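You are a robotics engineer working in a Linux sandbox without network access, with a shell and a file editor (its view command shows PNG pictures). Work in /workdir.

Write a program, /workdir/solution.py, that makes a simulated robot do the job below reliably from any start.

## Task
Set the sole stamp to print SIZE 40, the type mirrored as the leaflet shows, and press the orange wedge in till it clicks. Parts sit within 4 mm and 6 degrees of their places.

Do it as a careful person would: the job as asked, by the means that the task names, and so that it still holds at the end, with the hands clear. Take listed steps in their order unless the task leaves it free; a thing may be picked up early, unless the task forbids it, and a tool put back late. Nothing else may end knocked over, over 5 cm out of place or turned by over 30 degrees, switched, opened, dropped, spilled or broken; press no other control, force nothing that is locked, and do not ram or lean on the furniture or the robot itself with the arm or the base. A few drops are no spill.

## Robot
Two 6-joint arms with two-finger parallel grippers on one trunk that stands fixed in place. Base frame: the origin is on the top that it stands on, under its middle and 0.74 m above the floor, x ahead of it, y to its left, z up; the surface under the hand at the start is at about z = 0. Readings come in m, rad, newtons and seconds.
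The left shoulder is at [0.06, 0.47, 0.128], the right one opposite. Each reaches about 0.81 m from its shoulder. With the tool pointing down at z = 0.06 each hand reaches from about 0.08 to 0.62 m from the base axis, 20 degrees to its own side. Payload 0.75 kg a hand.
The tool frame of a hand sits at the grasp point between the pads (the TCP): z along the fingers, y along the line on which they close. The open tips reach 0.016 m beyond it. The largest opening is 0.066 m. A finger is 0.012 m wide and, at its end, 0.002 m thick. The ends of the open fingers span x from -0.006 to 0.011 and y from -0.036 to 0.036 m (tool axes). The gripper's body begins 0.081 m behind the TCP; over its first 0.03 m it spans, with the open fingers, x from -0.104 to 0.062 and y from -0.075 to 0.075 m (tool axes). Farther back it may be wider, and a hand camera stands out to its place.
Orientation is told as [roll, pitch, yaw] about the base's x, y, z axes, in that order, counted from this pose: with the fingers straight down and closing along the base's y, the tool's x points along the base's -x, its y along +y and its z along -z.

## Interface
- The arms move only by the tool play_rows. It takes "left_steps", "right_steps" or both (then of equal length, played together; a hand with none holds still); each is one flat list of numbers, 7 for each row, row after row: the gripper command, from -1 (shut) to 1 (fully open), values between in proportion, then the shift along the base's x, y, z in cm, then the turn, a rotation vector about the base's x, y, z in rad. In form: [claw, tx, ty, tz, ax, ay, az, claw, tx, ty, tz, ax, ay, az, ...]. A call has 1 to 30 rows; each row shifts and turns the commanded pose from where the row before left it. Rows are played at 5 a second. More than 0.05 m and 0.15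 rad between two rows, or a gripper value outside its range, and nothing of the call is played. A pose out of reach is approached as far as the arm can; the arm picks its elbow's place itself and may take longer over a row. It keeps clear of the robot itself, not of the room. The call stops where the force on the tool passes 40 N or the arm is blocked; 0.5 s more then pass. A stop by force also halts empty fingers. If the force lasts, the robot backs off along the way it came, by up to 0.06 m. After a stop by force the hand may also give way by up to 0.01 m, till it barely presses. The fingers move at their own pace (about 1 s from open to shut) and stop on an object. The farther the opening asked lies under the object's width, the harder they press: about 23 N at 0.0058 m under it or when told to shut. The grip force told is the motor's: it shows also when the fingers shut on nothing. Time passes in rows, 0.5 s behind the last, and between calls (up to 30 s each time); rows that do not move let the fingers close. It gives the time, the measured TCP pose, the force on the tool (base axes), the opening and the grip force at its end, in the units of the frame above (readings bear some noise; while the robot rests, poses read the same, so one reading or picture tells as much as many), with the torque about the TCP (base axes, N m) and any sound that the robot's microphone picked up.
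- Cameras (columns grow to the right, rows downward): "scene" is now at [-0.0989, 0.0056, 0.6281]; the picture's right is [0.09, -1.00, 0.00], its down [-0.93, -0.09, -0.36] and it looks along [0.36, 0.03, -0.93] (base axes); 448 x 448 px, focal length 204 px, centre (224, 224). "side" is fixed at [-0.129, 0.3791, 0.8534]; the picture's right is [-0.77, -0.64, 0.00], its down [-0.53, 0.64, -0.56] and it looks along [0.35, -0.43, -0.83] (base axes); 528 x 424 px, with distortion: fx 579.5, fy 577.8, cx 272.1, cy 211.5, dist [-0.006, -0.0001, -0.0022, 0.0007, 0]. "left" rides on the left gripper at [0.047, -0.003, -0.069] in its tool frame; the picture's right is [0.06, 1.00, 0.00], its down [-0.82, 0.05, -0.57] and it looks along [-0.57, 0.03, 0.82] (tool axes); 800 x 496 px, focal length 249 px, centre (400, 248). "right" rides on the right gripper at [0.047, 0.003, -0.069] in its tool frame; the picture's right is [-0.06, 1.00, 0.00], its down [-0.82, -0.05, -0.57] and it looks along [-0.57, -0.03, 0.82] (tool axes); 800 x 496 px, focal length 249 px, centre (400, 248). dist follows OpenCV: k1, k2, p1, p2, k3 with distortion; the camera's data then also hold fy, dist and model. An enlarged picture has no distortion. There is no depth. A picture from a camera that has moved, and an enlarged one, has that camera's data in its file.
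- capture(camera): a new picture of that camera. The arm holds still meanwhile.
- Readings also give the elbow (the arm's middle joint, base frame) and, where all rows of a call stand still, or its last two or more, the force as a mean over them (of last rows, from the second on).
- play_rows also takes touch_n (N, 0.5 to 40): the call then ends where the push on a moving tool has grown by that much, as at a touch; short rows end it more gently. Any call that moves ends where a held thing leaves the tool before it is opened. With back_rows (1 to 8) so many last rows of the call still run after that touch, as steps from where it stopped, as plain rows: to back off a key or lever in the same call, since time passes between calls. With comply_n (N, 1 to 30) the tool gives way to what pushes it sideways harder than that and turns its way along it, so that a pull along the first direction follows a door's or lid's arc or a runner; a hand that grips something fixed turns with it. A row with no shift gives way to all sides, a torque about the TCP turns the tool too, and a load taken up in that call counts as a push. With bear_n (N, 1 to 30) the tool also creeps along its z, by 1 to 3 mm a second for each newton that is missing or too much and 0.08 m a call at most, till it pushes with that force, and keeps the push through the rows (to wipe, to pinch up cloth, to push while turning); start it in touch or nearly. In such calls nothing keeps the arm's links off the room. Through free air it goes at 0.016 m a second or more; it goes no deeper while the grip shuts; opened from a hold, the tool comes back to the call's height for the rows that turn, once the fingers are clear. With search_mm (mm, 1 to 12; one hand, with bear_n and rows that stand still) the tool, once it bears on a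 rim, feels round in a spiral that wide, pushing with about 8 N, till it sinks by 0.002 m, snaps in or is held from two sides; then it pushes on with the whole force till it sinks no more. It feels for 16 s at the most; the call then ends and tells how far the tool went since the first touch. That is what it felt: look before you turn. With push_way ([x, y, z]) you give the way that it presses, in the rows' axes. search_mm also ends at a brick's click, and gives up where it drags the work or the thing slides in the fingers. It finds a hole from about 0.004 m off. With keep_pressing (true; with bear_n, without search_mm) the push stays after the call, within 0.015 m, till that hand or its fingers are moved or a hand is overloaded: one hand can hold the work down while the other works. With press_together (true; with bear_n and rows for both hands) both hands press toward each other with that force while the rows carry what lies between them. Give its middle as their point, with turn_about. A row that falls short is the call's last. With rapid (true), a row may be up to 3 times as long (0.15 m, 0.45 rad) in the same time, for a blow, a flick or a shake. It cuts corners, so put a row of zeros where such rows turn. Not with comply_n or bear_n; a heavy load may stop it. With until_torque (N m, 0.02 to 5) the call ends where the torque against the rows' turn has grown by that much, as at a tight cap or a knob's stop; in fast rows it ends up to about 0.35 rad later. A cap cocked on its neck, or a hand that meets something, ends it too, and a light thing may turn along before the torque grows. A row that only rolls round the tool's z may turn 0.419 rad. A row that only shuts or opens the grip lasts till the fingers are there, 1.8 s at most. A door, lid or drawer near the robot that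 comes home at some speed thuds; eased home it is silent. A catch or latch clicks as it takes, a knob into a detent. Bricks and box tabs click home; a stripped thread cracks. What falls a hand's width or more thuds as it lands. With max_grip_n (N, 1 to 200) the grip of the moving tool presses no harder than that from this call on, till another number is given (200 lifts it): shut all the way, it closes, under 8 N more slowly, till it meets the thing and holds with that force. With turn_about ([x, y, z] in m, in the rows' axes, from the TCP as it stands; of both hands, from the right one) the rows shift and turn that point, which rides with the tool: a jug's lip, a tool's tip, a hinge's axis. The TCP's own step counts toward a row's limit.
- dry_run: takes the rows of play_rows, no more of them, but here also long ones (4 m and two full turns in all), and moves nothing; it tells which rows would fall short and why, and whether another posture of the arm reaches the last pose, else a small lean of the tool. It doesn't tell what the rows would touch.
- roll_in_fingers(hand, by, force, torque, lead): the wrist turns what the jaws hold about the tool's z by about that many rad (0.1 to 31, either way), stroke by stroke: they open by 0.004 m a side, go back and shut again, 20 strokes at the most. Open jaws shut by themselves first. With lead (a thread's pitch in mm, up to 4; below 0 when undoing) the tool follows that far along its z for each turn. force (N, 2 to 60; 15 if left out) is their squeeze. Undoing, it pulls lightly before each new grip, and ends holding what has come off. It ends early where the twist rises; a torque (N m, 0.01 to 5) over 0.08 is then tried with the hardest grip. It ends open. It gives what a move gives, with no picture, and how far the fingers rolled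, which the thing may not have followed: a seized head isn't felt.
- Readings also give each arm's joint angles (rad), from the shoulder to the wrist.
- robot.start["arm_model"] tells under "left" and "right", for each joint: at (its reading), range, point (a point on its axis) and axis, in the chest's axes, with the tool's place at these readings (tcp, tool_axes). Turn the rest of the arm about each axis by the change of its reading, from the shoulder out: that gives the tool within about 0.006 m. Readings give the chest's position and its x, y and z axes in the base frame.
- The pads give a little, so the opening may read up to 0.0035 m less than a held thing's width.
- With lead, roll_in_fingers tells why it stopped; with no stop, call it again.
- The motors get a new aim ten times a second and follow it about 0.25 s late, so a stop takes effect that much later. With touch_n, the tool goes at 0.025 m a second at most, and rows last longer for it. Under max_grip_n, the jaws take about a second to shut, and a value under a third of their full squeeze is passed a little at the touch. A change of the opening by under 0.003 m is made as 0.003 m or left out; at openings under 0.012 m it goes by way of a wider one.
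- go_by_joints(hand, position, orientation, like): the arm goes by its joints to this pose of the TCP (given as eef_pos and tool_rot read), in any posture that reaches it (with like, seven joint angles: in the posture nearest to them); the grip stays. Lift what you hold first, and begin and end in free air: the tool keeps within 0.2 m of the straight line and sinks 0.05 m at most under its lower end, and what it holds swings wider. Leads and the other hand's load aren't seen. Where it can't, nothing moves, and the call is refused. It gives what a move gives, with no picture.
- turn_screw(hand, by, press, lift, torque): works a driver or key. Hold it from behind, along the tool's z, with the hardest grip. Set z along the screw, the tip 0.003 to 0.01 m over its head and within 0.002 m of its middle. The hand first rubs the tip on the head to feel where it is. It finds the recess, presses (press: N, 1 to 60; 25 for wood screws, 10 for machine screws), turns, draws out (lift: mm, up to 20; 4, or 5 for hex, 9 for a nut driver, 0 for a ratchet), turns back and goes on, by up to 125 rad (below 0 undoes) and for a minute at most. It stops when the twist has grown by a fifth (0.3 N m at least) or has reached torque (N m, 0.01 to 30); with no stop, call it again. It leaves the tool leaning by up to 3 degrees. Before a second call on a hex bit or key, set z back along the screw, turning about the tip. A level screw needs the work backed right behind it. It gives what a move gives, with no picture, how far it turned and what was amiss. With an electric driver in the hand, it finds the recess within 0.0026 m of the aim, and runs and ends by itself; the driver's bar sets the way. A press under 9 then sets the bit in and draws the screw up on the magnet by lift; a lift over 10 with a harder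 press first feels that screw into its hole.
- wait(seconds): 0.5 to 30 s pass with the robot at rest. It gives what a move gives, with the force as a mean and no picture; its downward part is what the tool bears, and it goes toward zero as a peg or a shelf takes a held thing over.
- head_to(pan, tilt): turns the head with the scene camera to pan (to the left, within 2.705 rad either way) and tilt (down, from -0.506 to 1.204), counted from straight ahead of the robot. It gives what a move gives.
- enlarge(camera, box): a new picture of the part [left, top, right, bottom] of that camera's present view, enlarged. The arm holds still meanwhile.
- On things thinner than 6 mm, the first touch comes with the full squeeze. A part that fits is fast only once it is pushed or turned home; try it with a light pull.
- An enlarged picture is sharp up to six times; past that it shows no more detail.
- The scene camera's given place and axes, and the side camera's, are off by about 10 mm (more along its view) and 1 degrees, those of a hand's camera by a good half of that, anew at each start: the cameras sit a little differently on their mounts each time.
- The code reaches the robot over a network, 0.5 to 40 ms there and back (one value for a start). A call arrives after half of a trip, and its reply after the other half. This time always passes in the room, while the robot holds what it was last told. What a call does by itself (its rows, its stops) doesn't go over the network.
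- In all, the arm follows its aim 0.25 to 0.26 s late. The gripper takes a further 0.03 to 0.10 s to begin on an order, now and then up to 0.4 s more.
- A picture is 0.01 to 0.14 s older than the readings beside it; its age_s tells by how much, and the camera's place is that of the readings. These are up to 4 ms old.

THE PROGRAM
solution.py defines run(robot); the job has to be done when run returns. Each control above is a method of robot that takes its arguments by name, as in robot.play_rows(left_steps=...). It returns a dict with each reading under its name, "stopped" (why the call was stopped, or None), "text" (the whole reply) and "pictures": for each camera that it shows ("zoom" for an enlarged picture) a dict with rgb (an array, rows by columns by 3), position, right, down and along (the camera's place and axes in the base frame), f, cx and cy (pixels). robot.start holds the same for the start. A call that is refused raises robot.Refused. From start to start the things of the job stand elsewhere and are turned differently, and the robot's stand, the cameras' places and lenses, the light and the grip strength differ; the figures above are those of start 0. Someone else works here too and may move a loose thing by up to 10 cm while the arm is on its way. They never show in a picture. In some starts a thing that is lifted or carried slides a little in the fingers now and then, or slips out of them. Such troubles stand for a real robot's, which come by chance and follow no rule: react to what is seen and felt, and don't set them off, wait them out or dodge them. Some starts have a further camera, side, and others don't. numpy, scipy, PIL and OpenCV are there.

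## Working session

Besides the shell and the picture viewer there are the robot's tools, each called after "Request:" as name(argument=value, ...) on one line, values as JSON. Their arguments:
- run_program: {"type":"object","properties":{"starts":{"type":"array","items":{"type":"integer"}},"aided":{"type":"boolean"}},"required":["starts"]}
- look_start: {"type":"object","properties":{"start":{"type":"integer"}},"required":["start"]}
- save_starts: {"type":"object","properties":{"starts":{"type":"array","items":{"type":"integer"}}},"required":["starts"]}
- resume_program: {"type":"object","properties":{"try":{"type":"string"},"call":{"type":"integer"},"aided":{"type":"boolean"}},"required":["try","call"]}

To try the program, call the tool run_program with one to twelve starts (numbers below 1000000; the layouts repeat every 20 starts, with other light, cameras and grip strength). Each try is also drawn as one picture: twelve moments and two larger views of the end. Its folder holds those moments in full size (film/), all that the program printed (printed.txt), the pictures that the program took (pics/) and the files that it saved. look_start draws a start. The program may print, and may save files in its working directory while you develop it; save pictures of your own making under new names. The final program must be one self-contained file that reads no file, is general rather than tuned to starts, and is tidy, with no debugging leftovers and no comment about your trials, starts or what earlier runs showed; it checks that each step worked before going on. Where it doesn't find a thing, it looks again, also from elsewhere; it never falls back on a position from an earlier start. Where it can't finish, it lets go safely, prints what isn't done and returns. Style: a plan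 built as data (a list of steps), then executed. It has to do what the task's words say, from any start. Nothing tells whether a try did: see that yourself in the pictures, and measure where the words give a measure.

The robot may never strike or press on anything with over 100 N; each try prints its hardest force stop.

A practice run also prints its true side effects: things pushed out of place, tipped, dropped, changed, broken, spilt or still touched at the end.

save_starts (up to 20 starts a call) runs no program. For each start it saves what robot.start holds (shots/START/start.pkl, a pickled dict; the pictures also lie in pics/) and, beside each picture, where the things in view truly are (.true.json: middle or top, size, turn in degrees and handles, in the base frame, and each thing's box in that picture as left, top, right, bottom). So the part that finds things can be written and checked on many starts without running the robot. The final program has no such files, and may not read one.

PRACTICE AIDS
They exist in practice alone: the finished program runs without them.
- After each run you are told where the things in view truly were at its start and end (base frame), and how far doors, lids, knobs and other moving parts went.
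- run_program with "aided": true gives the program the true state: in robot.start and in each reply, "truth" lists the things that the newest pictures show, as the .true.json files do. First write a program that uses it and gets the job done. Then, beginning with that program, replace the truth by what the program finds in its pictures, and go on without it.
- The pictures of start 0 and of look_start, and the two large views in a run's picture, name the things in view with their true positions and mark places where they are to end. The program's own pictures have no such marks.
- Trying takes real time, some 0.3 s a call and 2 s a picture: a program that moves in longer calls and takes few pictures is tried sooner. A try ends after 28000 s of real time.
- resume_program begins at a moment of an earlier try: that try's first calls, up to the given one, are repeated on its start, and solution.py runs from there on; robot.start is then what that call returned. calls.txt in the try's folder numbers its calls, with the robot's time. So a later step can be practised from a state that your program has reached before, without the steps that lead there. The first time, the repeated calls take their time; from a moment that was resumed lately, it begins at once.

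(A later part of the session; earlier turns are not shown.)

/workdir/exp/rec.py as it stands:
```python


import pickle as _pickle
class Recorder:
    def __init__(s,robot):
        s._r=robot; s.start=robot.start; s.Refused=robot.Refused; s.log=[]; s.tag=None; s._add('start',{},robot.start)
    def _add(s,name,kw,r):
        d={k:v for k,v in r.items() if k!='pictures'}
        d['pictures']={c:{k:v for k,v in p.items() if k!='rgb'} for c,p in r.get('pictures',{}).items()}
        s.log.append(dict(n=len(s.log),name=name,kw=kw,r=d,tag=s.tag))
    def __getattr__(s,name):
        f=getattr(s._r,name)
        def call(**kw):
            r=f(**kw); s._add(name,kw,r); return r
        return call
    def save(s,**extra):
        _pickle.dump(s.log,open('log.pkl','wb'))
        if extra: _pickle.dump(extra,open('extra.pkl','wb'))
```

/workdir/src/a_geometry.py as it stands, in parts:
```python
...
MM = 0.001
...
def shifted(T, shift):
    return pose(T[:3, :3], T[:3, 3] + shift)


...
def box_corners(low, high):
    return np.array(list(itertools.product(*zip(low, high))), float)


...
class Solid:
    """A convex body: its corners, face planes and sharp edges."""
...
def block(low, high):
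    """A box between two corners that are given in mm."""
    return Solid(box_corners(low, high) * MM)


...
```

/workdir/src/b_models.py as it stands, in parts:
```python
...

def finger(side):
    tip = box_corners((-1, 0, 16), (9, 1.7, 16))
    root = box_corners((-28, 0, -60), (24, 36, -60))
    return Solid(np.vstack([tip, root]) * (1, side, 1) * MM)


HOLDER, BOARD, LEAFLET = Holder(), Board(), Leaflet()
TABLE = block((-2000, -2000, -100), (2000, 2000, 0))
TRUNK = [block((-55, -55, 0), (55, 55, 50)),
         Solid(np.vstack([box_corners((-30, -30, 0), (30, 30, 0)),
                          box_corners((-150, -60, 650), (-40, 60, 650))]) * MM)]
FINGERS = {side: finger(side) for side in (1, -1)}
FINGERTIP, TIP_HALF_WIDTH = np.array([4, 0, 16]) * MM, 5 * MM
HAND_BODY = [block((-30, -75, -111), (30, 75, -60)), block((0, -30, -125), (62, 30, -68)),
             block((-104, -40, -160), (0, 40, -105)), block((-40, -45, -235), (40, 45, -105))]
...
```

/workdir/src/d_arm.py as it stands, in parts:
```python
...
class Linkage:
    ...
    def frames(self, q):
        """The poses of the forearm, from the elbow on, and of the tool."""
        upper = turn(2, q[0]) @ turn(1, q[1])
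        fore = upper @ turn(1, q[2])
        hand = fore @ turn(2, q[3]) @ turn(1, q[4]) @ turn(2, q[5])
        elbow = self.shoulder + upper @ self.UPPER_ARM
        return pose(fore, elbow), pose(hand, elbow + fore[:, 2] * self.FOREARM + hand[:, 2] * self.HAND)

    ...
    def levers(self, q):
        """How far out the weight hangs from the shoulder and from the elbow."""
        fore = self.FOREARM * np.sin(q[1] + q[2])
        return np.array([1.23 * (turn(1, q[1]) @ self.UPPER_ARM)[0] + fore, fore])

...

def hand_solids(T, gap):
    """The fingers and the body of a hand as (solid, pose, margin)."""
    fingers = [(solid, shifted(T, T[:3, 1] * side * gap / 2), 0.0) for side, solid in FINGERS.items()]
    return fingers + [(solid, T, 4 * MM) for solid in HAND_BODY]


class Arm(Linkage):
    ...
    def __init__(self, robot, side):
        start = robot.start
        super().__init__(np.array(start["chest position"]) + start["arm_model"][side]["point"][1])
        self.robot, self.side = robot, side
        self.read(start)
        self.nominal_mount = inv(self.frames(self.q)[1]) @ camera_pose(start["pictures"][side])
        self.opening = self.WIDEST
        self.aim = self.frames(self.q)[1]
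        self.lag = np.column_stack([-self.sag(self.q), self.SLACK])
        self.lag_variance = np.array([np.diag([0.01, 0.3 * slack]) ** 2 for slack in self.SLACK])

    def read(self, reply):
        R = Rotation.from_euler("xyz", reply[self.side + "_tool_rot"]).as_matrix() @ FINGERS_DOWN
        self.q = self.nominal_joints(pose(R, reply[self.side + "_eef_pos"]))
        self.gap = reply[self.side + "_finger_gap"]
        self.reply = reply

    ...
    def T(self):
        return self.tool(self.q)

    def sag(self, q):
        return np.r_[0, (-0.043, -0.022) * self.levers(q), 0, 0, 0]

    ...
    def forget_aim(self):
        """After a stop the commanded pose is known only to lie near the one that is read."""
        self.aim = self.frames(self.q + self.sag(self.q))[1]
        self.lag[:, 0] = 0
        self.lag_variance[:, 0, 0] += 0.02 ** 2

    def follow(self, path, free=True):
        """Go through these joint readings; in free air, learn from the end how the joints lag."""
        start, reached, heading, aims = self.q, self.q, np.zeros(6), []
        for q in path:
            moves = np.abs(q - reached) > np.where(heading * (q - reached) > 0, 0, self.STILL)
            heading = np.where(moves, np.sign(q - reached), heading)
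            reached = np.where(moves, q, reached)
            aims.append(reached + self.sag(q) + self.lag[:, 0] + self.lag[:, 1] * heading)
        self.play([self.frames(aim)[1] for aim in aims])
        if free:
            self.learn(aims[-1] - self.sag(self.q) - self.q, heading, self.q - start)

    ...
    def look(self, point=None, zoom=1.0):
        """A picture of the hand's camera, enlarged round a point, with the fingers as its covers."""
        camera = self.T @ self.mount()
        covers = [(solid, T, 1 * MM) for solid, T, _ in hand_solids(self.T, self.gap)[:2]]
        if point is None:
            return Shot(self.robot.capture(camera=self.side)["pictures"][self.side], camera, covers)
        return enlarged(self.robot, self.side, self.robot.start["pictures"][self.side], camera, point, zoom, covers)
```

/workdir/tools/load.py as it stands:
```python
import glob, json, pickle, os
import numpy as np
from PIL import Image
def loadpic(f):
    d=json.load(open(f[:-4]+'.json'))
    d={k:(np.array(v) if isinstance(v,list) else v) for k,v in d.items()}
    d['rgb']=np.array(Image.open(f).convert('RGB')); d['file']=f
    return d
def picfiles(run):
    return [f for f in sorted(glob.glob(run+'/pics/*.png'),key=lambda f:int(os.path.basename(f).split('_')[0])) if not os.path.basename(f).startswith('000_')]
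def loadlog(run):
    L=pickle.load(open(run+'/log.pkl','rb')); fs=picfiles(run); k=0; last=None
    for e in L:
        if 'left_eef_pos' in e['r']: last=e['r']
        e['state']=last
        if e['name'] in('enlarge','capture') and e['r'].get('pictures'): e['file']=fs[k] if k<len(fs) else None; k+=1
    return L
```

View /tmp/a.png

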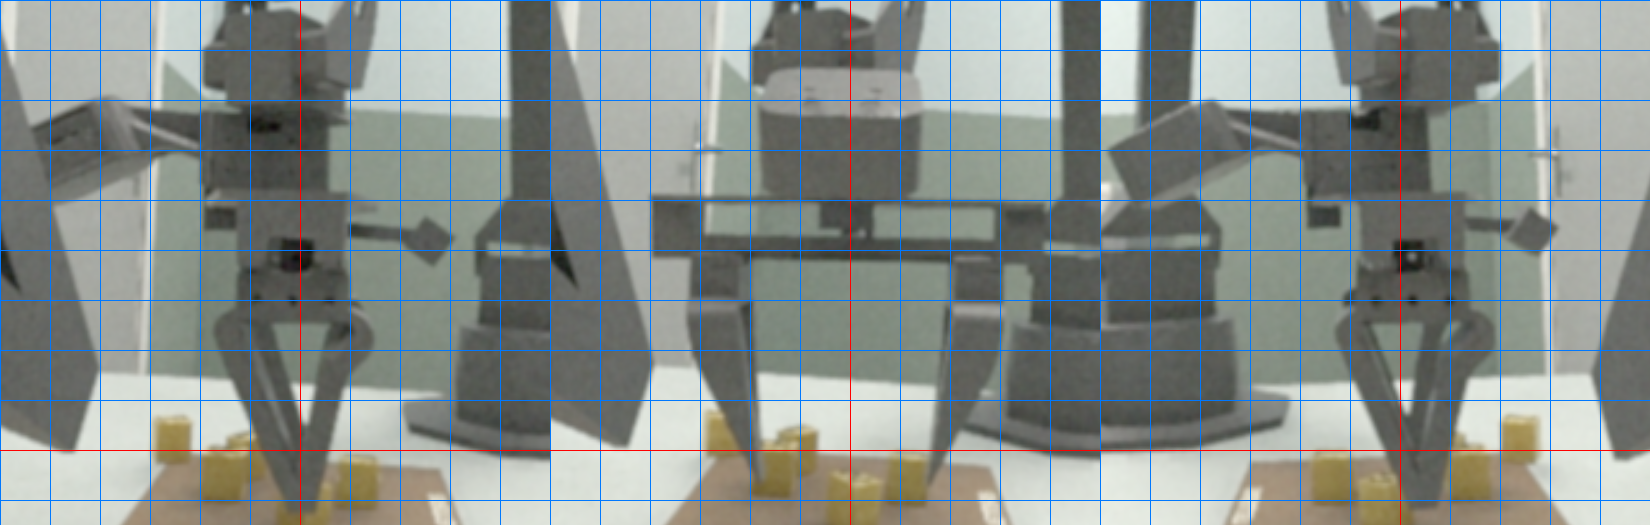

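```bash
cd /workdir; python3 - <<'E'
s=open('src/b_models.py').read()
a=s.index('def finger(side):'); b=s.index('HOLDER, BOARD, LEAFLET =')
s=s[:a]+'''def finger(side):
    """The lower and the upper half of a shut finger."""
    tip, middle = box_corners((-1, 0, 16), (9, 1.7, 16)), box_corners((-12, 0, -14), (15, 15, -14))
    root = np.vstack([box_corners((-31, 0, -45), (28, 29, -45)), box_corners((-24, 0, -78), (22, 29, -78))])
    return [Solid(np.vstack(halves) * (1, side, 1) * MM) for halves in ((tip, middle), (middle, root))]


def slab(outline, half_width):
    """A plate along y with this outline in (x, z); in mm."""
    return Solid(np.array([(x, y, z) for x, z in outline for y in (-half_width, half_width)]) * MM)


'''+s[b:]
a=s.index('HAND_BODY = ')
s=s[:a]+'''HAND_BODY = [block((-25, -78, -102), (25, 78, -76)),
             slab([(45, -68), (63, -80), (63, -96), (20, -96), (20, -80)], 15),
             slab([(-100, -97), (-117, -120), (-75, -141), (-30, -136), (-30, -116)], 25),
             block((-42, -42, -235), (42, 42, -100))]
FOREARM = block((-35, -35, 0), (35, 35, 300))
'''
open('src/b_models.py','w').write(s)
s=open('src/d_arm.py').read()
s=s.replace('''def hand_solids(T, gap):
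    """The fingers and the body of a hand as (solid, pose, margin)."""
    fingers = [(solid, shifted(T, T[:3, 1] * side * gap / 2), 0.0) for side, solid in FINGERS.items()]
    return fingers + [(solid, T, 4 * MM) for solid in HAND_BODY]
''','''def finger_solids(T, gap):
    return [(solid, shifted(T, T[:3, 1] * side * gap / 2)) for side in FINGERS for solid in FINGERS[side]]
''')
s=s.replace("[(solid, T, 1 * MM) for solid, T, _ in hand_solids(self.T, self.gap)[:2]]","[(solid, T, 0.7 * MM) for solid, T in finger_solids(self.T, self.gap)]")
s=s.replace('''        self.aim = self.frames(self.q)[1]
        self.lag = np.column_stack([-self.sag(self.q), self.SLACK])
''','''        self.aim = self.frames(self.q - self.sag(self.q))[1]
        self.lag = np.column_stack([np.zeros(6), self.SLACK])
''')
s=s.replace("return np.r_[0, (-0.043, -0.022) * self.levers(q), 0, 0, 0]","return np.r_[0, (0.043, 0.022) * self.levers(q), 0, 0, 0]")
s=s.replace("self.frames(self.q + self.sag(self.q))[1]","self.frames(self.q - self.sag(self.q))[1]").replace("reached + self.sag(q) +","reached - self.sag(q) +").replace("aims[-1] - self.sag(self.q) - self.q","aims[-1] + self.sag(self.q) - self.q")
open('src/d_arm.py','w').write(s)
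E
python3 - <<'E'
exec(open('/workdir/tools/dev.py').read())
O=pickle.load(open('/tmp/pf.pkl','rb'))
for o in O:
    if o['t']['tilt']>5 and o['sup']>0.66:
        R=o['T'][:3,:3]; print(o['s'],o['name'],o['t']['yaw'],o['t']['tilt'],'headings',[(round(np.degrees(np.arctan2(R[1,k],R[0,k]))),round(R[2,k],1)) for k in range(3)])
E
```

```text
0 letter i type -82.0 90 headings [(107, np.float64(-1.0)), (-170, np.float64(0.0)), (100, np.float64(0.1))]
0 letter i type -82.0 90 headings [(-64, np.float64(-1.0)), (-171, np.float64(-0.0)), (99, np.float64(-0.0))]
0 lock wedge -11.0 90 headings [(-66, np.float64(-1.0)), (-106, np.float64(0.0)), (164, np.float64(-0.0))]
0 lock wedge -11.0 90 headings [(-50, np.float64(-1.0)), (-106, np.float64(0.0)), (164, np.float64(-0.0))]
1 letter z type 171.0 90 headings [(168, np.float64(0.0)), (-55, np.float64(1.0)), (78, np.float64(0.0))]
1 letter z type 171.0 90 headings [(168, np.float64(0.0)), (-97, np.float64(1.0)), (78, np.float64(0.0))]
1 letter i type 10.0 90 headings [(7, np.float64(0.0)), (-85, np.float64(1.0)), (-83, np.float64(-0.0))]
1 letter i type 10.0 90 headings [(7, np.float64(0.0)), (-148, np.float64(1.0)), (-83, np.float64(-0.0))]
1 lock wedge -180.0 109 headings [(4, np.float64(-0.9)), (-88, np.float64(-0.0)), (-178, np.float64(-0.4))]
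4 letter z type 61.0 90 headings [(-40, np.float64(-1.0)), (90, np.float64(-0.1)), (0, np.float64(0.1))]
4 letter z type 61.0 90 headings [(-63, np.float64(-1.0)), (90, np.float64(-0.1)), (0, np.float64(0.0))]
4 letter e type -170.0 90 headings [(-3, np.float64(-1.0)), (6, np.float64(0.1)), (-84, np.float64(0.0))]
4 lock wedge -180.0 68 headings [(1, np.float64(-0.9)), (98, np.float64(-0.1)), (10, np.float64(0.4))]
4 lock wedge -180.0 68 headings [(3, np.float64(-0.9)), (98, np.float64(-0.0)), (9, np.float64(0.4))]
11 letter z type -9.0 90 headings [(175, np.float64(0.0)), (-84, np.float64(1.0)), (85, np.float64(0.1))]
11 letter z type -9.0 90 headings [(175, np.float64(-0.0)), (-118, np.float64(1.0)), (85, np.float64(0.0))]
11 letter e type -82.0 90 headings [(-79, np.float64(-0.1)), (-139, np.float64(1.0)), (-170, np.float64(-0.1))]
11 letter e type -82.0 90 headings [(-79, np.float64(-0.0)), (-105, np.float64(1.0)), (-169, np.float64(-0.0))]
11 letter i type 84.0 90 headings [(87, np.float64(0.0)), (-87, np.float64(1.0)), (-3, np.float64(-0.0))]
11 figure four type -177.0 90 headings [(-172, np.float64(0.1)), (50, np.float64(1.0)), (98, np.float64(-0.1))]
11 lock wedge -34.0 70 headings [(164, np.float64(-0.9)), (-120, np.float64(0.1)), (148, np.float64(0.3))]
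11 lock wedge -34.0 70 headings [(164, np.float64(-0.9)), (-120, np.float64(0.1)), (147, np.float64(0.4))]
```

```bash
cd /workdir && ls -la . src exp tools runs && cat src/a_geometry.py
```

```text
.:
total 112
drwxr-xr-x  9 agent agent  4096 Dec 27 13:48 .
drwxr-xr-x 22 root  root   4096 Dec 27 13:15 ..
drwxr-xr-x  2 agent agent  4096 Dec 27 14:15 exp
-rw-r--r--  1 agent agent 29541 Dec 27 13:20 layouts.txt
drwxr-xr-x  2 agent agent  4096 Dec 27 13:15 pics
drwxr-xr-x 12 agent agent  4096 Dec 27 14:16 runs
drwxr-xr-x 22 agent agent  4096 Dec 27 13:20 shots
-rw-r--r--  1 agent agent 36865 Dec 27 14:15 solution.py
drwxr-xr-x  2 agent agent  4096 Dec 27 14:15 src
drwxr-xr-x  3 agent agent  4096 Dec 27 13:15 start0
drwxr-xr-x  2 agent agent  4096 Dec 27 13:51 tools

exp:
total 28
drwxr-xr-x 2 agent agent 4096 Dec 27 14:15 .
drwxr-xr-x 9 agent agent 4096 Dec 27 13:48 ..
-rw-r--r-- 1 agent agent 3771 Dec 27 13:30 base.py
-rw-r--r-- 1 agent agent 1639 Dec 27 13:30 e1.py
-rw-r--r-- 1 agent agent 1401 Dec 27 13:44 e2.py
-rw-r--r-- 1 agent agent 2134 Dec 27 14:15 e3.py
-rw-r--r-- 1 agent agent  734 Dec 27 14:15 rec.py

runs:
total 48
drwxr-xr-x 12 agent agent 4096 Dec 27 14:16 .
drwxr-xr-x  9 agent agent 4096 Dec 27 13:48 ..
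drwxr-xr-x  4 agent agent 4096 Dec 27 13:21 002_start0
drwxr-xr-x  4 agent agent 4096 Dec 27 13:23 003_start0
drwxr-xr-x  4 agent agent 4096 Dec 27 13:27 004_start0
drwxr-xr-x  4 agent agent 4096 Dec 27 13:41 005_start0
drwxr-xr-x  4 agent agent 4096 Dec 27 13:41 005_start5
drwxr-xr-x  4 agent agent 4096 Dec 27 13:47 006_start0
drwxr-xr-x  4 agent agent 4096 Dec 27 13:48 006_start1
drwxr-xr-x  4 agent agent 4096 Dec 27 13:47 006_start11
drwxr-xr-x  4 agent agent 4096 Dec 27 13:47 006_start4
drwxr-xr-x  4 agent agent 4096 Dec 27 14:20 007_start0

src:
total 52
drwxr-xr-x 2 agent agent  4096 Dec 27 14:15 .
drwxr-xr-x 9 agent agent  4096 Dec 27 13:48 ..
-rw-r--r-- 1 agent agent  5690 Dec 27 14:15 a_geometry.py
-rw-r--r-- 1 agent agent  8700 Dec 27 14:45 b_models.py
-rw-r--r-- 1 agent agent 11121 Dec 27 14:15 c_edges.py
-rw-r--r-- 1 agent agent  8858 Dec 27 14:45 d_arm.py

tools:
total 20
drwxr-xr-x 2 agent agent 4096 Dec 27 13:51 .
drwxr-xr-x 9 agent agent 4096 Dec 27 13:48 ..
-rw-r--r-- 1 agent agent 1392 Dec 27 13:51 dev.py
-rw-r--r-- 1 agent agent  772 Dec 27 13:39 load.py
-rw-r--r-- 1 agent agent  622 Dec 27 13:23 mont.py
import itertools
from dataclasses import dataclass, field

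import cv2
import numpy as np
from scipy.optimize import least_squares
from scipy.spatial import ConvexHull
from scipy.spatial.transform import Rotation

MM = 0.001
DEG = np.pi / 180
X, Y, Z = np.eye(3)


# ---------------------------------------------------------------- rigid poses

def rot(vector):
    return cv2.Rodrigues(np.asarray(vector, float))[0]


def rotvec(R):
    return Rotation.from_matrix(R[:3, :3]).as_rotvec()


def pose(R=None, p=(0, 0, 0)):
    T = np.eye(4)
    if R is not None:
        T[:3, :3] = R
    T[:3, 3] = p
    return T


def inv(T):
    return pose(T[:3, :3].T, -T[:3, :3].T @ T[:3, 3])


def apply(T, points):
    return np.asarray(points) @ T[:3, :3].T + T[:3, 3]


def nudged(T, change):
    """T turned about its own origin by change[3:] and shifted by change[:3]."""
    return pose(rot(change[3:]) @ T[:3, :3], T[:3, 3] + change[:3])


def shifted(T, shift):
    return pose(T[:3, :3], T[:3, 3] + shift)


def difference(A, B):
    """The change for which nudged(B, change) is A."""
    return np.r_[A[:3, 3] - B[:3, 3], rotvec(A[:3, :3] @ B[:3, :3].T)]


def norm(v):
    return float(np.linalg.norm(v))


def unit(v):
    return v / np.maximum(np.linalg.norm(v, axis=-1, keepdims=True), 1e-12)


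def angle(a, b):
    return float(np.arccos(np.clip(unit(a) @ unit(b), -1, 1)))


def wrap(a):
    return (a + np.pi) % (2 * np.pi) - np.pi


def turn_onto(a, b):
    """The shortest rotation that takes direction a to direction b."""
    return rot(unit(np.cross(a, b)) * angle(a, b))


def box_corners(low, high):
    return np.array(list(itertools.product(*zip(low, high))), float)


def directions(vectors):
    """The distinct lines along which these vectors run."""
    kept = []
    for way in unit(vectors):
        if all(abs(way @ other) < 0.9999 for other in kept):
            kept.append(way)
    return np.array(kept)


class Solid:
    """A convex body: its corners, face planes and sharp edges."""

    def __init__(self, points):
        points = np.asarray(points, float)
        hull = ConvexHull(points)
        self.corners = points[hull.vertices]
        self.low, self.high = self.corners.min(axis=0), self.corners.max(axis=0)
        planes = []
        for plane in hull.equations:
            if not any(plane[:3] @ other[:3] > 0.9999 for other in planes):
                planes.append(plane)
        self.planes = np.array(planes)
        on = np.abs(self.heights(self.corners)) < 2e-5
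        edges, faces = [], []
        for i, j in itertools.combinations(range(len(self.corners)), 2):
            shared = np.flatnonzero(on[i] & on[j])
            if len(shared) == 2:
                edges.append(self.corners[[i, j]])
                faces.append(shared)
        self.edges, self.edge_faces = np.array(edges), np.array(faces)
        self.normals = directions(self.planes[:, :3])
        self.ways = directions(self.edges[:, 1] - self.edges[:, 0])

    def heights(self, points):
        return points @ self.planes[:, :3].T + self.planes[:, 3]

    def hides(self, eye, points, margin=0.0):
        """Which points the body, grown by margin, covers as seen from eye."""
        start = self.heights(eye) - margin
        slope = self.heights(points) - margin - start
        with np.errstate(divide="ignore", invalid="ignore"):
            cross = -start / slope
        enter = np.where(slope < 0, cross, -np.inf).max(axis=1)
        leave = np.where(slope >= 0, cross, np.inf).min(axis=1)
        return np.maximum(enter, 0) < np.minimum(leave, 1)


def block(low, high):
    """A box between two corners that are given in mm."""
    return Solid(box_corners(low, high) * MM)


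class Placed:
    """A solid at a pose, or swept from there to a second one, that wants a margin round it."""

    def __init__(self, solid, T, margin=0.0, until=None):
        self.corners = apply(T, solid.corners)
        self.normals, self.ways = solid.normals @ T[:3, :3].T, solid.ways @ T[:3, :3].T
        if until is not None:
            way = unit(until[:3, 3] - T[:3, 3])
            self.corners = np.vstack([self.corners, apply(until, solid.corners)])
            self.normals = np.vstack([self.normals, np.cross(self.ways, way)])
            self.ways = np.vstack([self.ways, way])
        self.margin = margin
        self.low, self.high = self.corners.min(axis=0) - margin, self.corners.max(axis=0) + margin

    def gap(self, other):
        """The widest gap along any separating axis, less both margins."""
        across = np.cross(self.ways[:, None], other.ways[None]).reshape(-1, 3)
        axes = np.vstack([self.normals, other.normals, across])
        axes = unit(axes[np.einsum("ij,ij->i", axes, axes) > 1e-4])
        mine, theirs = self.corners @ axes.T, other.corners @ axes.T
        apart = np.maximum(mine.min(axis=0) - theirs.max(axis=0), theirs.min(axis=0) - mine.max(axis=0))
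        return apart.max() - self.margin - other.margin


class Obstacles:
    def __init__(self, bodies):
        self.bodies = list(bodies)
        self.low = np.array([body.low for body in self.bodies])
        self.high = np.array([body.high for body in self.bodies])

    def clearance(self, movers, enough=12 * MM):
        """The least gap between the movers and the obstacles; any value below zero means a clash."""
        least = enough
        for mover in movers:
            bounds = np.maximum(self.low - mover.high, mover.low - self.high).max(axis=1)
            for k in np.argsort(bounds):
                if bounds[k] >= least or least < 0:
                    break
                least = min(least, mover.gap(self.bodies[k]))
        return least
```

```bash
cd /workdir && cat src/b_models.py src/c_edges.py
```

```text
# ---------------------------------------------------------------- the things of the job
# A model's lines(eye) lists (start, end, outward, cue). The cue weighs the log colour channels
# to a value that falls outward across the edge; it is None where any step will do.

DARK, LIGHT = np.full(3, -0.5), np.full(3, 0.5)
BRASS, ORANGE, BROWN = np.array([-0.5, 1.9, -1.4]), np.array([1.2, -1.2, 0]), np.array([0.8, 0, -0.8])


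def rectangle(low, high, height, cue=None):
    """The four edges of a level rectangle."""
    (x0, y0), (x1, y1) = low, high
    corners = np.array([(x0, y0, height), (x1, y0, height), (x1, y1, height), (x0, y1, height)])
    return [(corners[k], corners[(k + 1) % 4], way, cue) for k, way in enumerate((-Y, X, Y, -X))]


def segment_distance(points, starts, ends):
    """Distances (points, segments) in any number of dimensions."""
    way, offset = ends - starts, points[:, None] - starts
    along = np.clip(np.sum(offset * way, axis=2) / np.maximum(np.sum(way * way, axis=1), 1e-12), 0, 1)
    return np.linalg.norm(offset - along[..., None] * way, axis=2)


class Body(Solid):
    """A convex thing of one colour."""

    def __init__(self, points, cue):
        super().__init__(points)
        self.cue = cue

    def lines(self, eye):
        middles = self.edges.mean(axis=1)
        normals = self.planes[self.edge_faces, :3]
        facing = np.einsum("efc,ec->ef", normals, unit(eye - middles))
        lines = []
        for ends, middle, pair, (one, other) in zip(self.edges, middles, normals, facing):
            if one * other <= 0:
                lines.append((*ends, pair.sum(axis=0), self.cue))
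            elif min(one, other) > 0.12 and pair[0] @ pair[1] < 0.5:
                lines.append((*ends, middle, None))
        return lines


class Part(Body):
    """A block about its middle: x runs along the row and z from its tapered foot to its face.

    Sizes are in mm; strokes are the centre lines of the raised glyph, as seen from above.
    """

    STROKE = 1.2 * MM

    def __init__(self, name, width, strokes=(), two_way=False, height=26, taper=2, inset=(1.4, 1.4),
                 cue=BRASS):
        half = np.array([width, 22, height]) / 2
        foot = box_corners(-half + (*inset, 0), half * (1, 1, -1) - (*inset, 0))
        super().__init__(np.vstack([box_corners(-half + taper * Z, half), foot]) * MM, cue)
        self.name, self.two_way, self.size = name, two_way, 2 * half * MM
        self.bounds = block(-half, half)
        pieces = []
        for stroke in strokes:
            for start, end in itertools.pairwise(np.array([(x, y, half[2] + 0.5) for x, y in stroke])):
                pieces += itertools.pairwise(np.linspace(start, end, int(norm(end - start) / 4) + 2))
        self.strokes = np.array(pieces).reshape(-1, 2, 3) * MM

    def lines(self, eye):
        lines = super().lines(eye)
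        sight = unit(eye - self.high * Z)
        if len(self.strokes) and sight[2] > 0.35:
            flat = self.strokes - (self.strokes @ sight)[..., None] * sight
            beside = unit(np.cross(flat[:, 1] - flat[:, 0], sight)) * self.STROKE
            for side in (beside, -beside):
                nearest = segment_distance(flat.mean(axis=1) + side, flat[:, 0], flat[:, 1]).min(axis=1)
                free = nearest > 0.95 * self.STROKE
                lines += [(*(ends + way), way, DARK) for ends, way in zip(self.strokes[free], side[free])]
        return lines


def half_turned(points):
    """A stroke that goes on as its own image after half a turn."""
    return points + [(-x, -y) for x, y in points[::-1]]


OVAL = [(4.3 * np.sin(a), 7.9 * np.cos(a)) for a in np.linspace(0, 2 * np.pi, 15)]
PARTS = {part.name: part for part in (
    Part("0", 15, [OVAL], True),
    Part("4", 19, [[(-3.5, -8), (-3.5, 8), (6.7, -3.1), (-6.7, -3.1)]]),
    Part("E", 14, [[(-4.1, 8), (4, 8), (4, -8), (-4.1, -8)], [(-2.5, 0), (4, 0)]]),
    Part("Z", 17, [half_turned([(5.6, 8), (-5.6, 8)])], True),
    Part("I", 11, [[(0, 8), (0, -8)], [(-2, 8), (2, 8)], [(-2, -8), (2, -8)]], True),
    Part("S", 16, [half_turned([(-4.2, 5.7), (-2.5, 7.4), (0, 8), (2.6, 7.4), (4.5, 5.4), (4.6, 2.8),
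                                (2.2, 0.5)])], True),
    Part("7", 12, [[(3.1, 8), (-3.1, 8), (0.8, -8)]]),
    Part("L", 13, [[(3.7, 8), (3.7, -8), (-3.7, -8)]]),
    Part("R", 18, [[(6.2, -8), (6.2, 8), (0, 8), (-3.2, 7.2), (-5.1, 5.2), (-5.1, 2.8), (-3.2, 0.8),
                    (0, 0), (6.2, 0)], [(0, 0), (-6, -8)]]),
    Part("3", 20, [[(6.4, 5.9), (3.5, 7.5), (0, 7.9), (-3.7, 7.1), (-6, 5.1), (-6.1, 3), (-3.8, 0.8),
                    (0.7, 0), (-4, -0.9), (-6.3, -3), (-6.2, -5.2), (-3.7, -7.2), (0, -7.9),
                    (3.6, -7.5), (6.7, -5.9)]]),
    Part("spacer", 10, two_way=True, height=23, cue=None),
    Part("wedge", 16, two_way=True, height=34, taper=11, inset=(3.2, 1.2), cue=ORANGE),
)}
ROW = ("0", "4", "spacer", "E", "Z", "I", "S", "wedge")


class Holder:
    """The origin lies in the middle of the slot's mouth; the row runs along x and reads upright to y."""

    height = 26 * MM
    slot = np.array([60.7, 11.75, 13.0]) * MM
    strip = np.array([(-60, -29), (60, -24)]) * MM
    body = Body(box_corners((-85, -32, -26), (85, 32, 0)) * MM, DARK)
    tab = block((-30, 32, -24), (30, 62, -8))
    solids = [block((-85, -32, -26), (85, -11.75, 0)), block((-85, 11.75, -26), (85, 32, 0)),
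              block((-85, -12, -26), (-60.7, 12, 0)), block((60.7, -12, -26), (85, 12, 0)),
              block((-61, -12, -26), (61, 12, -13)), tab,
              *(block((x - 4.5, y - 4.5, 0), (x + 4.5, y + 4.5, 2)) for x in (-76, 76) for y in (-22.5, 22.5))]

    def lines(self, eye):
        lines = [line for line in self.body.lines(eye)
                 if not (eye[1] > 0 and max(line[0][2], line[1][2]) < -0.01 and min(line[0][1], line[1][1]) > 0)]
        lines += rectangle(*self.strip, 0.5 * MM, 0.5 * BRASS)
        for start, end, way, _ in rectangle(-self.slot[:2], self.slot[:2], 0):
            lines.append((start, end, way, DARK if unit(eye - start) @ way < -0.05 else None))
        return lines


class Board(Body):
    """The origin lies in the middle of its top."""

    height = 8 * MM

    def __init__(self):
        super().__init__(box_corners((-90, -85, -8), (90, 85, 0)) * MM, BROWN)
        self.solids = [self]


class Leaflet:
    """A sheet that leans back toward y from its foot, in the middle of which the origin lies."""

    height = 0.0
    half_width, top = 0.21, np.array([0, 0.193, 0.265])
    solids = [Solid([(x, y, z) for x in (-0.21, 0.21) for y, z in ((0, 0), (0.193, 0), (0.193, 0.265))])]


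class Fingers:
    """The tips of both fingers at one opening, in the tool frame."""

    def __init__(self, gap):
        self.edges = []
        for side in (1, -1):
            near, far = (np.array([x, side * (gap / 2 / MM - 0.15), 15.9]) for x in (9, -1))
            outer = near + (0, side * 1.57, 0)
            for start, end, outward in ((near, outer, (1, 0, 1)), (near, far, (0, -side, 1)),
                                        (far, far + (-10.8, side * 3, -30), (-1, -0.3 * side, 0)),
                                        (outer, outer + (4.4, side * 9.85, -22), (1, side, 1))):
                self.edges.append((start * MM, end * MM, np.array(outward, float), DARK))

    def lines(self, eye):
        return self.edges


def finger(side):
    """The lower and the upper half of a shut finger."""
    tip, middle = box_corners((-1, 0, 16), (9, 1.7, 16)), box_corners((-12, 0, -14), (15, 15, -14))
    root = np.vstack([box_corners((-31, 0, -45), (28, 29, -45)), box_corners((-24, 0, -78), (22, 29, -78))])
    return [Solid(np.vstack(halves) * (1, side, 1) * MM) for halves in ((tip, middle), (middle, root))]


def slab(outline, half_width):
    """A plate along y with this outline in (x, z); in mm."""
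    return Solid(np.array([(x, y, z) for x, z in outline for y in (-half_width, half_width)]) * MM)


HOLDER, BOARD, LEAFLET = Holder(), Board(), Leaflet()
TABLE = block((-2000, -2000, -100), (2000, 2000, 0))
TRUNK = [block((-55, -55, 0), (55, 55, 50)),
         Solid(np.vstack([box_corners((-30, -30, 0), (30, 30, 0)),
                          box_corners((-150, -60, 650), (-40, 60, 650))]) * MM)]
FINGERS = {side: finger(side) for side in (1, -1)}
FINGERTIP, TIP_HALF_WIDTH = np.array([4, 0, 16]) * MM, 5 * MM
HAND_BODY = [block((-25, -78, -102), (25, 78, -76)),
             slab([(45, -68), (63, -80), (63, -96), (20, -96), (20, -80)], 15),
             slab([(-100, -97), (-117, -120), (-75, -141), (-30, -136), (-30, -116)], 25),
             block((-42, -42, -235), (42, 42, -100))]
FOREARM = block((-35, -35, 0), (35, 35, 300))


# ---------------------------------------------------------------- fitting models to pictures

def camera_pose(picture):
    axes = np.column_stack([picture["right"], picture["down"], picture["along"]])
    return pose(Rotation.from_matrix(axes).as_matrix(), picture["position"])


class Shot:
    """A picture with its pinhole camera, and the bodies that may cover parts of it."""

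    def __init__(self, picture, camera=None, covers=()):
        self.camera = camera_pose(picture) if camera is None else camera
        self.covers = list(covers)
        self.f = float(picture["f"])
        self.centre = np.array([picture["cx"], picture["cy"]], float) - 0.5
        self.rgb = cv2.GaussianBlur(np.asarray(picture["rgb"], np.float32), (0, 0), 0.7)
        self.log = np.log(self.rgb + 8)
        self.size = np.array(self.rgb.shape[1::-1])

    @property
    def eye(self):
        return self.camera[:3, 3]

    def project(self, points):
        local = (np.asarray(points) - self.eye) @ self.camera[:3, :3]
        return local[..., :2] / np.maximum(local[..., 2:], 1e-3) * self.f + self.centre

    def rays(self, pixels):
        flat = (np.asarray(pixels, float) - self.centre) / self.f
        return np.concatenate([flat, np.ones_like(flat[..., :1])], axis=-1) @ self.camera[:3, :3].T

    def on_level(self, pixels, height):
        rays = self.rays(pixels)
        return self.eye + rays * (height - self.eye[2]) / np.minimum(rays[..., 2:], -1e-3)

    def scale_at(self, point):
        """Pixels to a metre at that point."""
        return self.f / max((point - self.eye) @ self.camera[:3, 2], 1e-3)

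    def inside(self, pixels, border=3):
        return np.all((pixels > border) & (pixels < self.size - 1 - border), axis=-1)

    def shows(self, points, others=()):
        seen = self.inside(self.project(points))
        for solid, T, margin in self.covers + list(others):
            back = inv(T)
            seen &= ~solid.hides(apply(back, self.eye), apply(back, points), margin)
        return seen


def enlarged(robot, name, lens, camera, point, zoom, covers=()):
    """An enlarged shot round a point; lens is any whole picture of that camera."""
    local = apply(inv(camera), point)
    size = np.array(np.shape(lens["rgb"])[1::-1])
    half = size / (2 * zoom)
    middle = np.clip(local[:2] / local[2] * lens["f"] + (lens["cx"], lens["cy"]), half, size - half)
    reply = robot.enlarge(camera=name, box=[float(v) for v in (*(middle - half), *(middle + half))])
    return Shot(reply["pictures"]["zoom"], camera, covers)


def sample(image, pixels):
    """Values of an image at a two-dimensional array of pixels."""
    return cv2.remap(image, pixels.astype(np.float32), None, cv2.INTER_LINEAR,
                     borderMode=cv2.BORDER_REPLICATE)


class Outline:
    """Points along those edges of a model that a shot shows."""

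    def __init__(self, shot, model, T, others=(), count=260):
        lines = model.lines(apply(inv(T), shot.eye))
        ends = np.array([line[:2] for line in lines])
        lengths = np.linalg.norm(np.diff(shot.project(apply(T, ends)), axis=1)[:, 0], axis=1)
        lengths = np.minimum(lengths, 900)
        numbers = np.maximum((lengths / max(lengths.sum() / count, 2.0)).astype(int), lengths > 5)
        line = np.repeat(np.arange(len(lines)), numbers)
        along = np.concatenate([(np.arange(n) + 1) / (n + 1) for n in numbers])
        points = ends[line, 0] + (ends[line, 1] - ends[line, 0]) * along[:, None]
        self.expected = len(points)
        keep = shot.shows(apply(T, points), others) if len(points) else np.zeros(0, bool)
        self.line, self.points = line[keep], points[keep]
        self.tangents = unit(ends[:, 1] - ends[:, 0])[self.line]
        self.outward = np.array([item[2] for item in lines], float)[self.line]
        self.cues = np.array([(0, 0, 0) if item[3] is None else item[3] for item in lines],
                             np.float32)[self.line]
        self.shot = shot

    def pixels(self, T):
        """The points in the picture, and the outward normals of their edges."""
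        def place(points):
            return self.shot.project(apply(T, points))
        at = place(self.points)
        way = unit(place(self.points + 1e-4 * self.tangents) - at)
        normals = np.column_stack([-way[:, 1], way[:, 0]])
        flip = np.sum(normals * (place(self.points + 1e-4 * self.outward) - at), axis=1) < 0
        return at, np.where(flip[:, None], -normals, normals)

    def strength(self, steps):
        """From 0 to 1: how well colour steps (points, any, 3) agree with the cues."""
        cued = -np.einsum("nsc,nc->ns", steps, self.cues)
        value = np.where(self.cues.any(axis=1)[:, None], cued, np.linalg.norm(steps, axis=2))
        return np.maximum(value, 0) / (np.maximum(value, 0) + 0.12)

    def trace(self, T, reach):
        """Where each point's edge lies in the picture, within reach pixels of the model's."""
        at, normals = self.pixels(T)
        offsets = np.arange(-int(reach) - 3, int(reach) + 4, dtype=float)
        grid = at[:, None] + normals[:, None] * offsets[None, :, None]
        sideways = np.column_stack([normals[:, 1], -normals[:, 0]])[:, None]
        spread = 2.0 if np.ptp(at, axis=0).max() > 90 else 1.0
        profile = sum(sample(self.shot.rgb, grid + k * spread * sideways) for k in (-1, 0, 1)) / 3
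        slope = profile[:, 2:] - profile[:, :-2]
        logs = np.log(profile + 8)
        strength = self.strength(logs[:, 2:] - logs[:, :-2])
        sharp = np.linalg.norm(slope, axis=2)
        peak = (sharp[:, 1:-1] >= sharp[:, 2:]) & (sharp[:, 1:-1] > sharp[:, :-2])
        strength = np.maximum.reduce([strength[:, 1:-1], strength[:, 2:], strength[:, :-2]]) * peak
        offsets = offsets[2:-2]
        best = np.argmax(strength ** 2 * np.exp(-(offsets / reach) ** 2), axis=1)
        rows = np.arange(len(at))
        before, top, after = (sharp[rows, best + k] for k in range(3))
        fine = np.clip(0.5 * (before - after) / np.minimum(before - 2 * top + after, -1e-6), -1, 1)
        return at + normals * (offsets[best] + fine)[:, None], normals, strength[rows, best]


@dataclass
class Fit:
    T: np.ndarray
    support: float = 0.0
    seen: float = 0.0
    stretch: float = 1.0
    spread: np.ndarray = field(default_factory=lambda: np.ones(6))


def stiffness(shift, turn):
    """The weights of a prior with these spreads (each one value or three, in base axes)."""
    return np.diag(1 / np.r_[np.broadcast_to(shift, 3), np.broadcast_to(turn, 3)])


def stretched(T, factor):
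    return T @ np.diag([factor, 1, 1, 1])


def refine(shot, model, T, prior, reaches=(6, 4, 3, 2, 2), others=(), stretchy=False, anchor=None):
    """Move a model from T on, held to anchor by the prior, till its edges lie on the picture's."""
    anchor = T if anchor is None else anchor
    factor = 1.0
    hold = np.zeros((7, 7))
    hold[:6, :6], hold[6, 6] = prior.T @ prior, 1 / (0.25 if stretchy else 1e-5) ** 2
    for reach in reaches:
        outline = Outline(shot, model, T, others)
        if len(outline.points) < 12:
            return Fit(T)
        targets, normals, strength = outline.trace(stretched(T, factor), reach)
        trust = np.clip((strength - 0.2) / 0.4, 0, 1) / np.sqrt(np.bincount(outline.line)[outline.line])
        for _ in range(3):
            points = apply(stretched(T, factor), outline.points)
            local = (points - shot.eye) @ shot.camera[:3, :3]
            miss = np.sum((shot.project(points) - targets) * normals, axis=1)
            inward = -np.sum(normals * local[:, :2], axis=1) / local[:, 2]
            pull = np.column_stack([normals, inward]) * shot.f / local[:, 2:] @ shot.camera[:3, :3].T
            J = np.column_stack([pull, np.cross(points - T[:3, 3], pull),
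                                 pull @ T[:3, 0] * outline.points[:, 0]])
            weight = trust / (1 + (miss / (0.3 * reach)) ** 2) ** 2 / 0.5 ** 2
            normal = J.T @ (J * weight[:, None]) + hold
            away = np.r_[difference(T, anchor), factor - 1]
            step = -np.linalg.solve(normal, J.T @ (weight * miss) + hold @ away)
            T, factor = nudged(T, step[:6]), factor + step[6]
    miss = np.sum((outline.pixels(stretched(T, factor))[0] - targets) * normals, axis=1)
    tolerance = max(0.7, 0.12 * MM * shot.scale_at(T[:3, 3]))
    found = np.clip((strength - 0.15) / 0.25, 0, 1) * np.exp(-0.5 * (miss / tolerance) ** 2)
    return Fit(T, float(found.mean()), len(found) / outline.expected, factor,
               np.sqrt(np.diag(np.linalg.inv(normal)))[:6])


def sweep(shot, model, T, radius, turn, zoom, others=(), keep=3):
    """The poses near T, up to radius aside, at which a model's edges meet most colour steps."""
    outline = Outline(shot, model, T, others, count=130)
    if len(outline.points) < 12:
        return []
    at, normals = outline.pixels(T)
    span = radius * shot.scale_at(T[:3, 3])
    extent = np.ptp(at, axis=0).max() / 2
    cell = max(1.5, span / 16, extent / 70)
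    blurred = cv2.GaussianBlur(shot.log, (0, 0), 0.6 * cell)
    ticks = np.arange(-np.ceil(span / cell), np.ceil(span / cell) + 1) * cell
    shifts = np.stack(np.meshgrid(ticks, ticks), axis=-1).reshape(-1, 2)
    middle = apply(T, outline.points.mean(axis=0))
    sight = middle - shot.eye

    def steps_of(limit):
        n = min(int(limit * extent / (2 * cell) + 0.5), 2)
        return np.linspace(-limit, limit, 2 * n + 1) if n else [0.0]

    found = []
    for spin, farther in itertools.product(steps_of(turn), steps_of(zoom)):
        moved = pose(rot(unit(sight) * spin), middle + sight * farther) @ pose(p=-middle) @ T
        at, normals = outline.pixels(moved)
        grid = at[:, None] + shifts[None]
        step = cell * normals[:, None]
        strength = outline.strength(sample(blurred, grid + step) - sample(blurred, grid - step))
        score = (strength ** 2).mean(axis=0).reshape(len(ticks), -1).astype(np.float32)
        peaks = np.flatnonzero(score == cv2.dilate(score, np.ones((3, 3))))
        found += [(score.flat[k], shifts[k], moved) for k in peaks]
    chosen = []
    for _, shift, moved in sorted(found, key=lambda item: -item[0]):
        if all(norm(shift - other) > 2.5 * cell for other, _ in chosen):
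            chosen.append((shift, moved))
            if len(chosen) == keep:
                break
    centre = shot.project(middle)
    return [(pose(turn_onto(sight, shot.rays(centre + shift)), shot.eye) @ pose(p=-shot.eye) @ moved, cell)
            for shift, moved in chosen]


def locate(shot, model, T, prior, radius, turn=3 * DEG, zoom=0.04, others=(), keep=3):
    """The best fit of a model that is expected within radius of T."""
    best = Fit(T)
    for start, cell in sweep(shot, model, T, radius, turn, zoom, others, keep):
        wide = max(3.0 * cell, 5)
        fit = refine(shot, model, start, prior, (wide, wide, 0.6 * wide, 0.3 * wide + 1.5, 2.5, 2),
                     others, anchor=T)
        if fit.support > best.support:
            best = fit
        if best.support > 0.8:
            break
    return best
```

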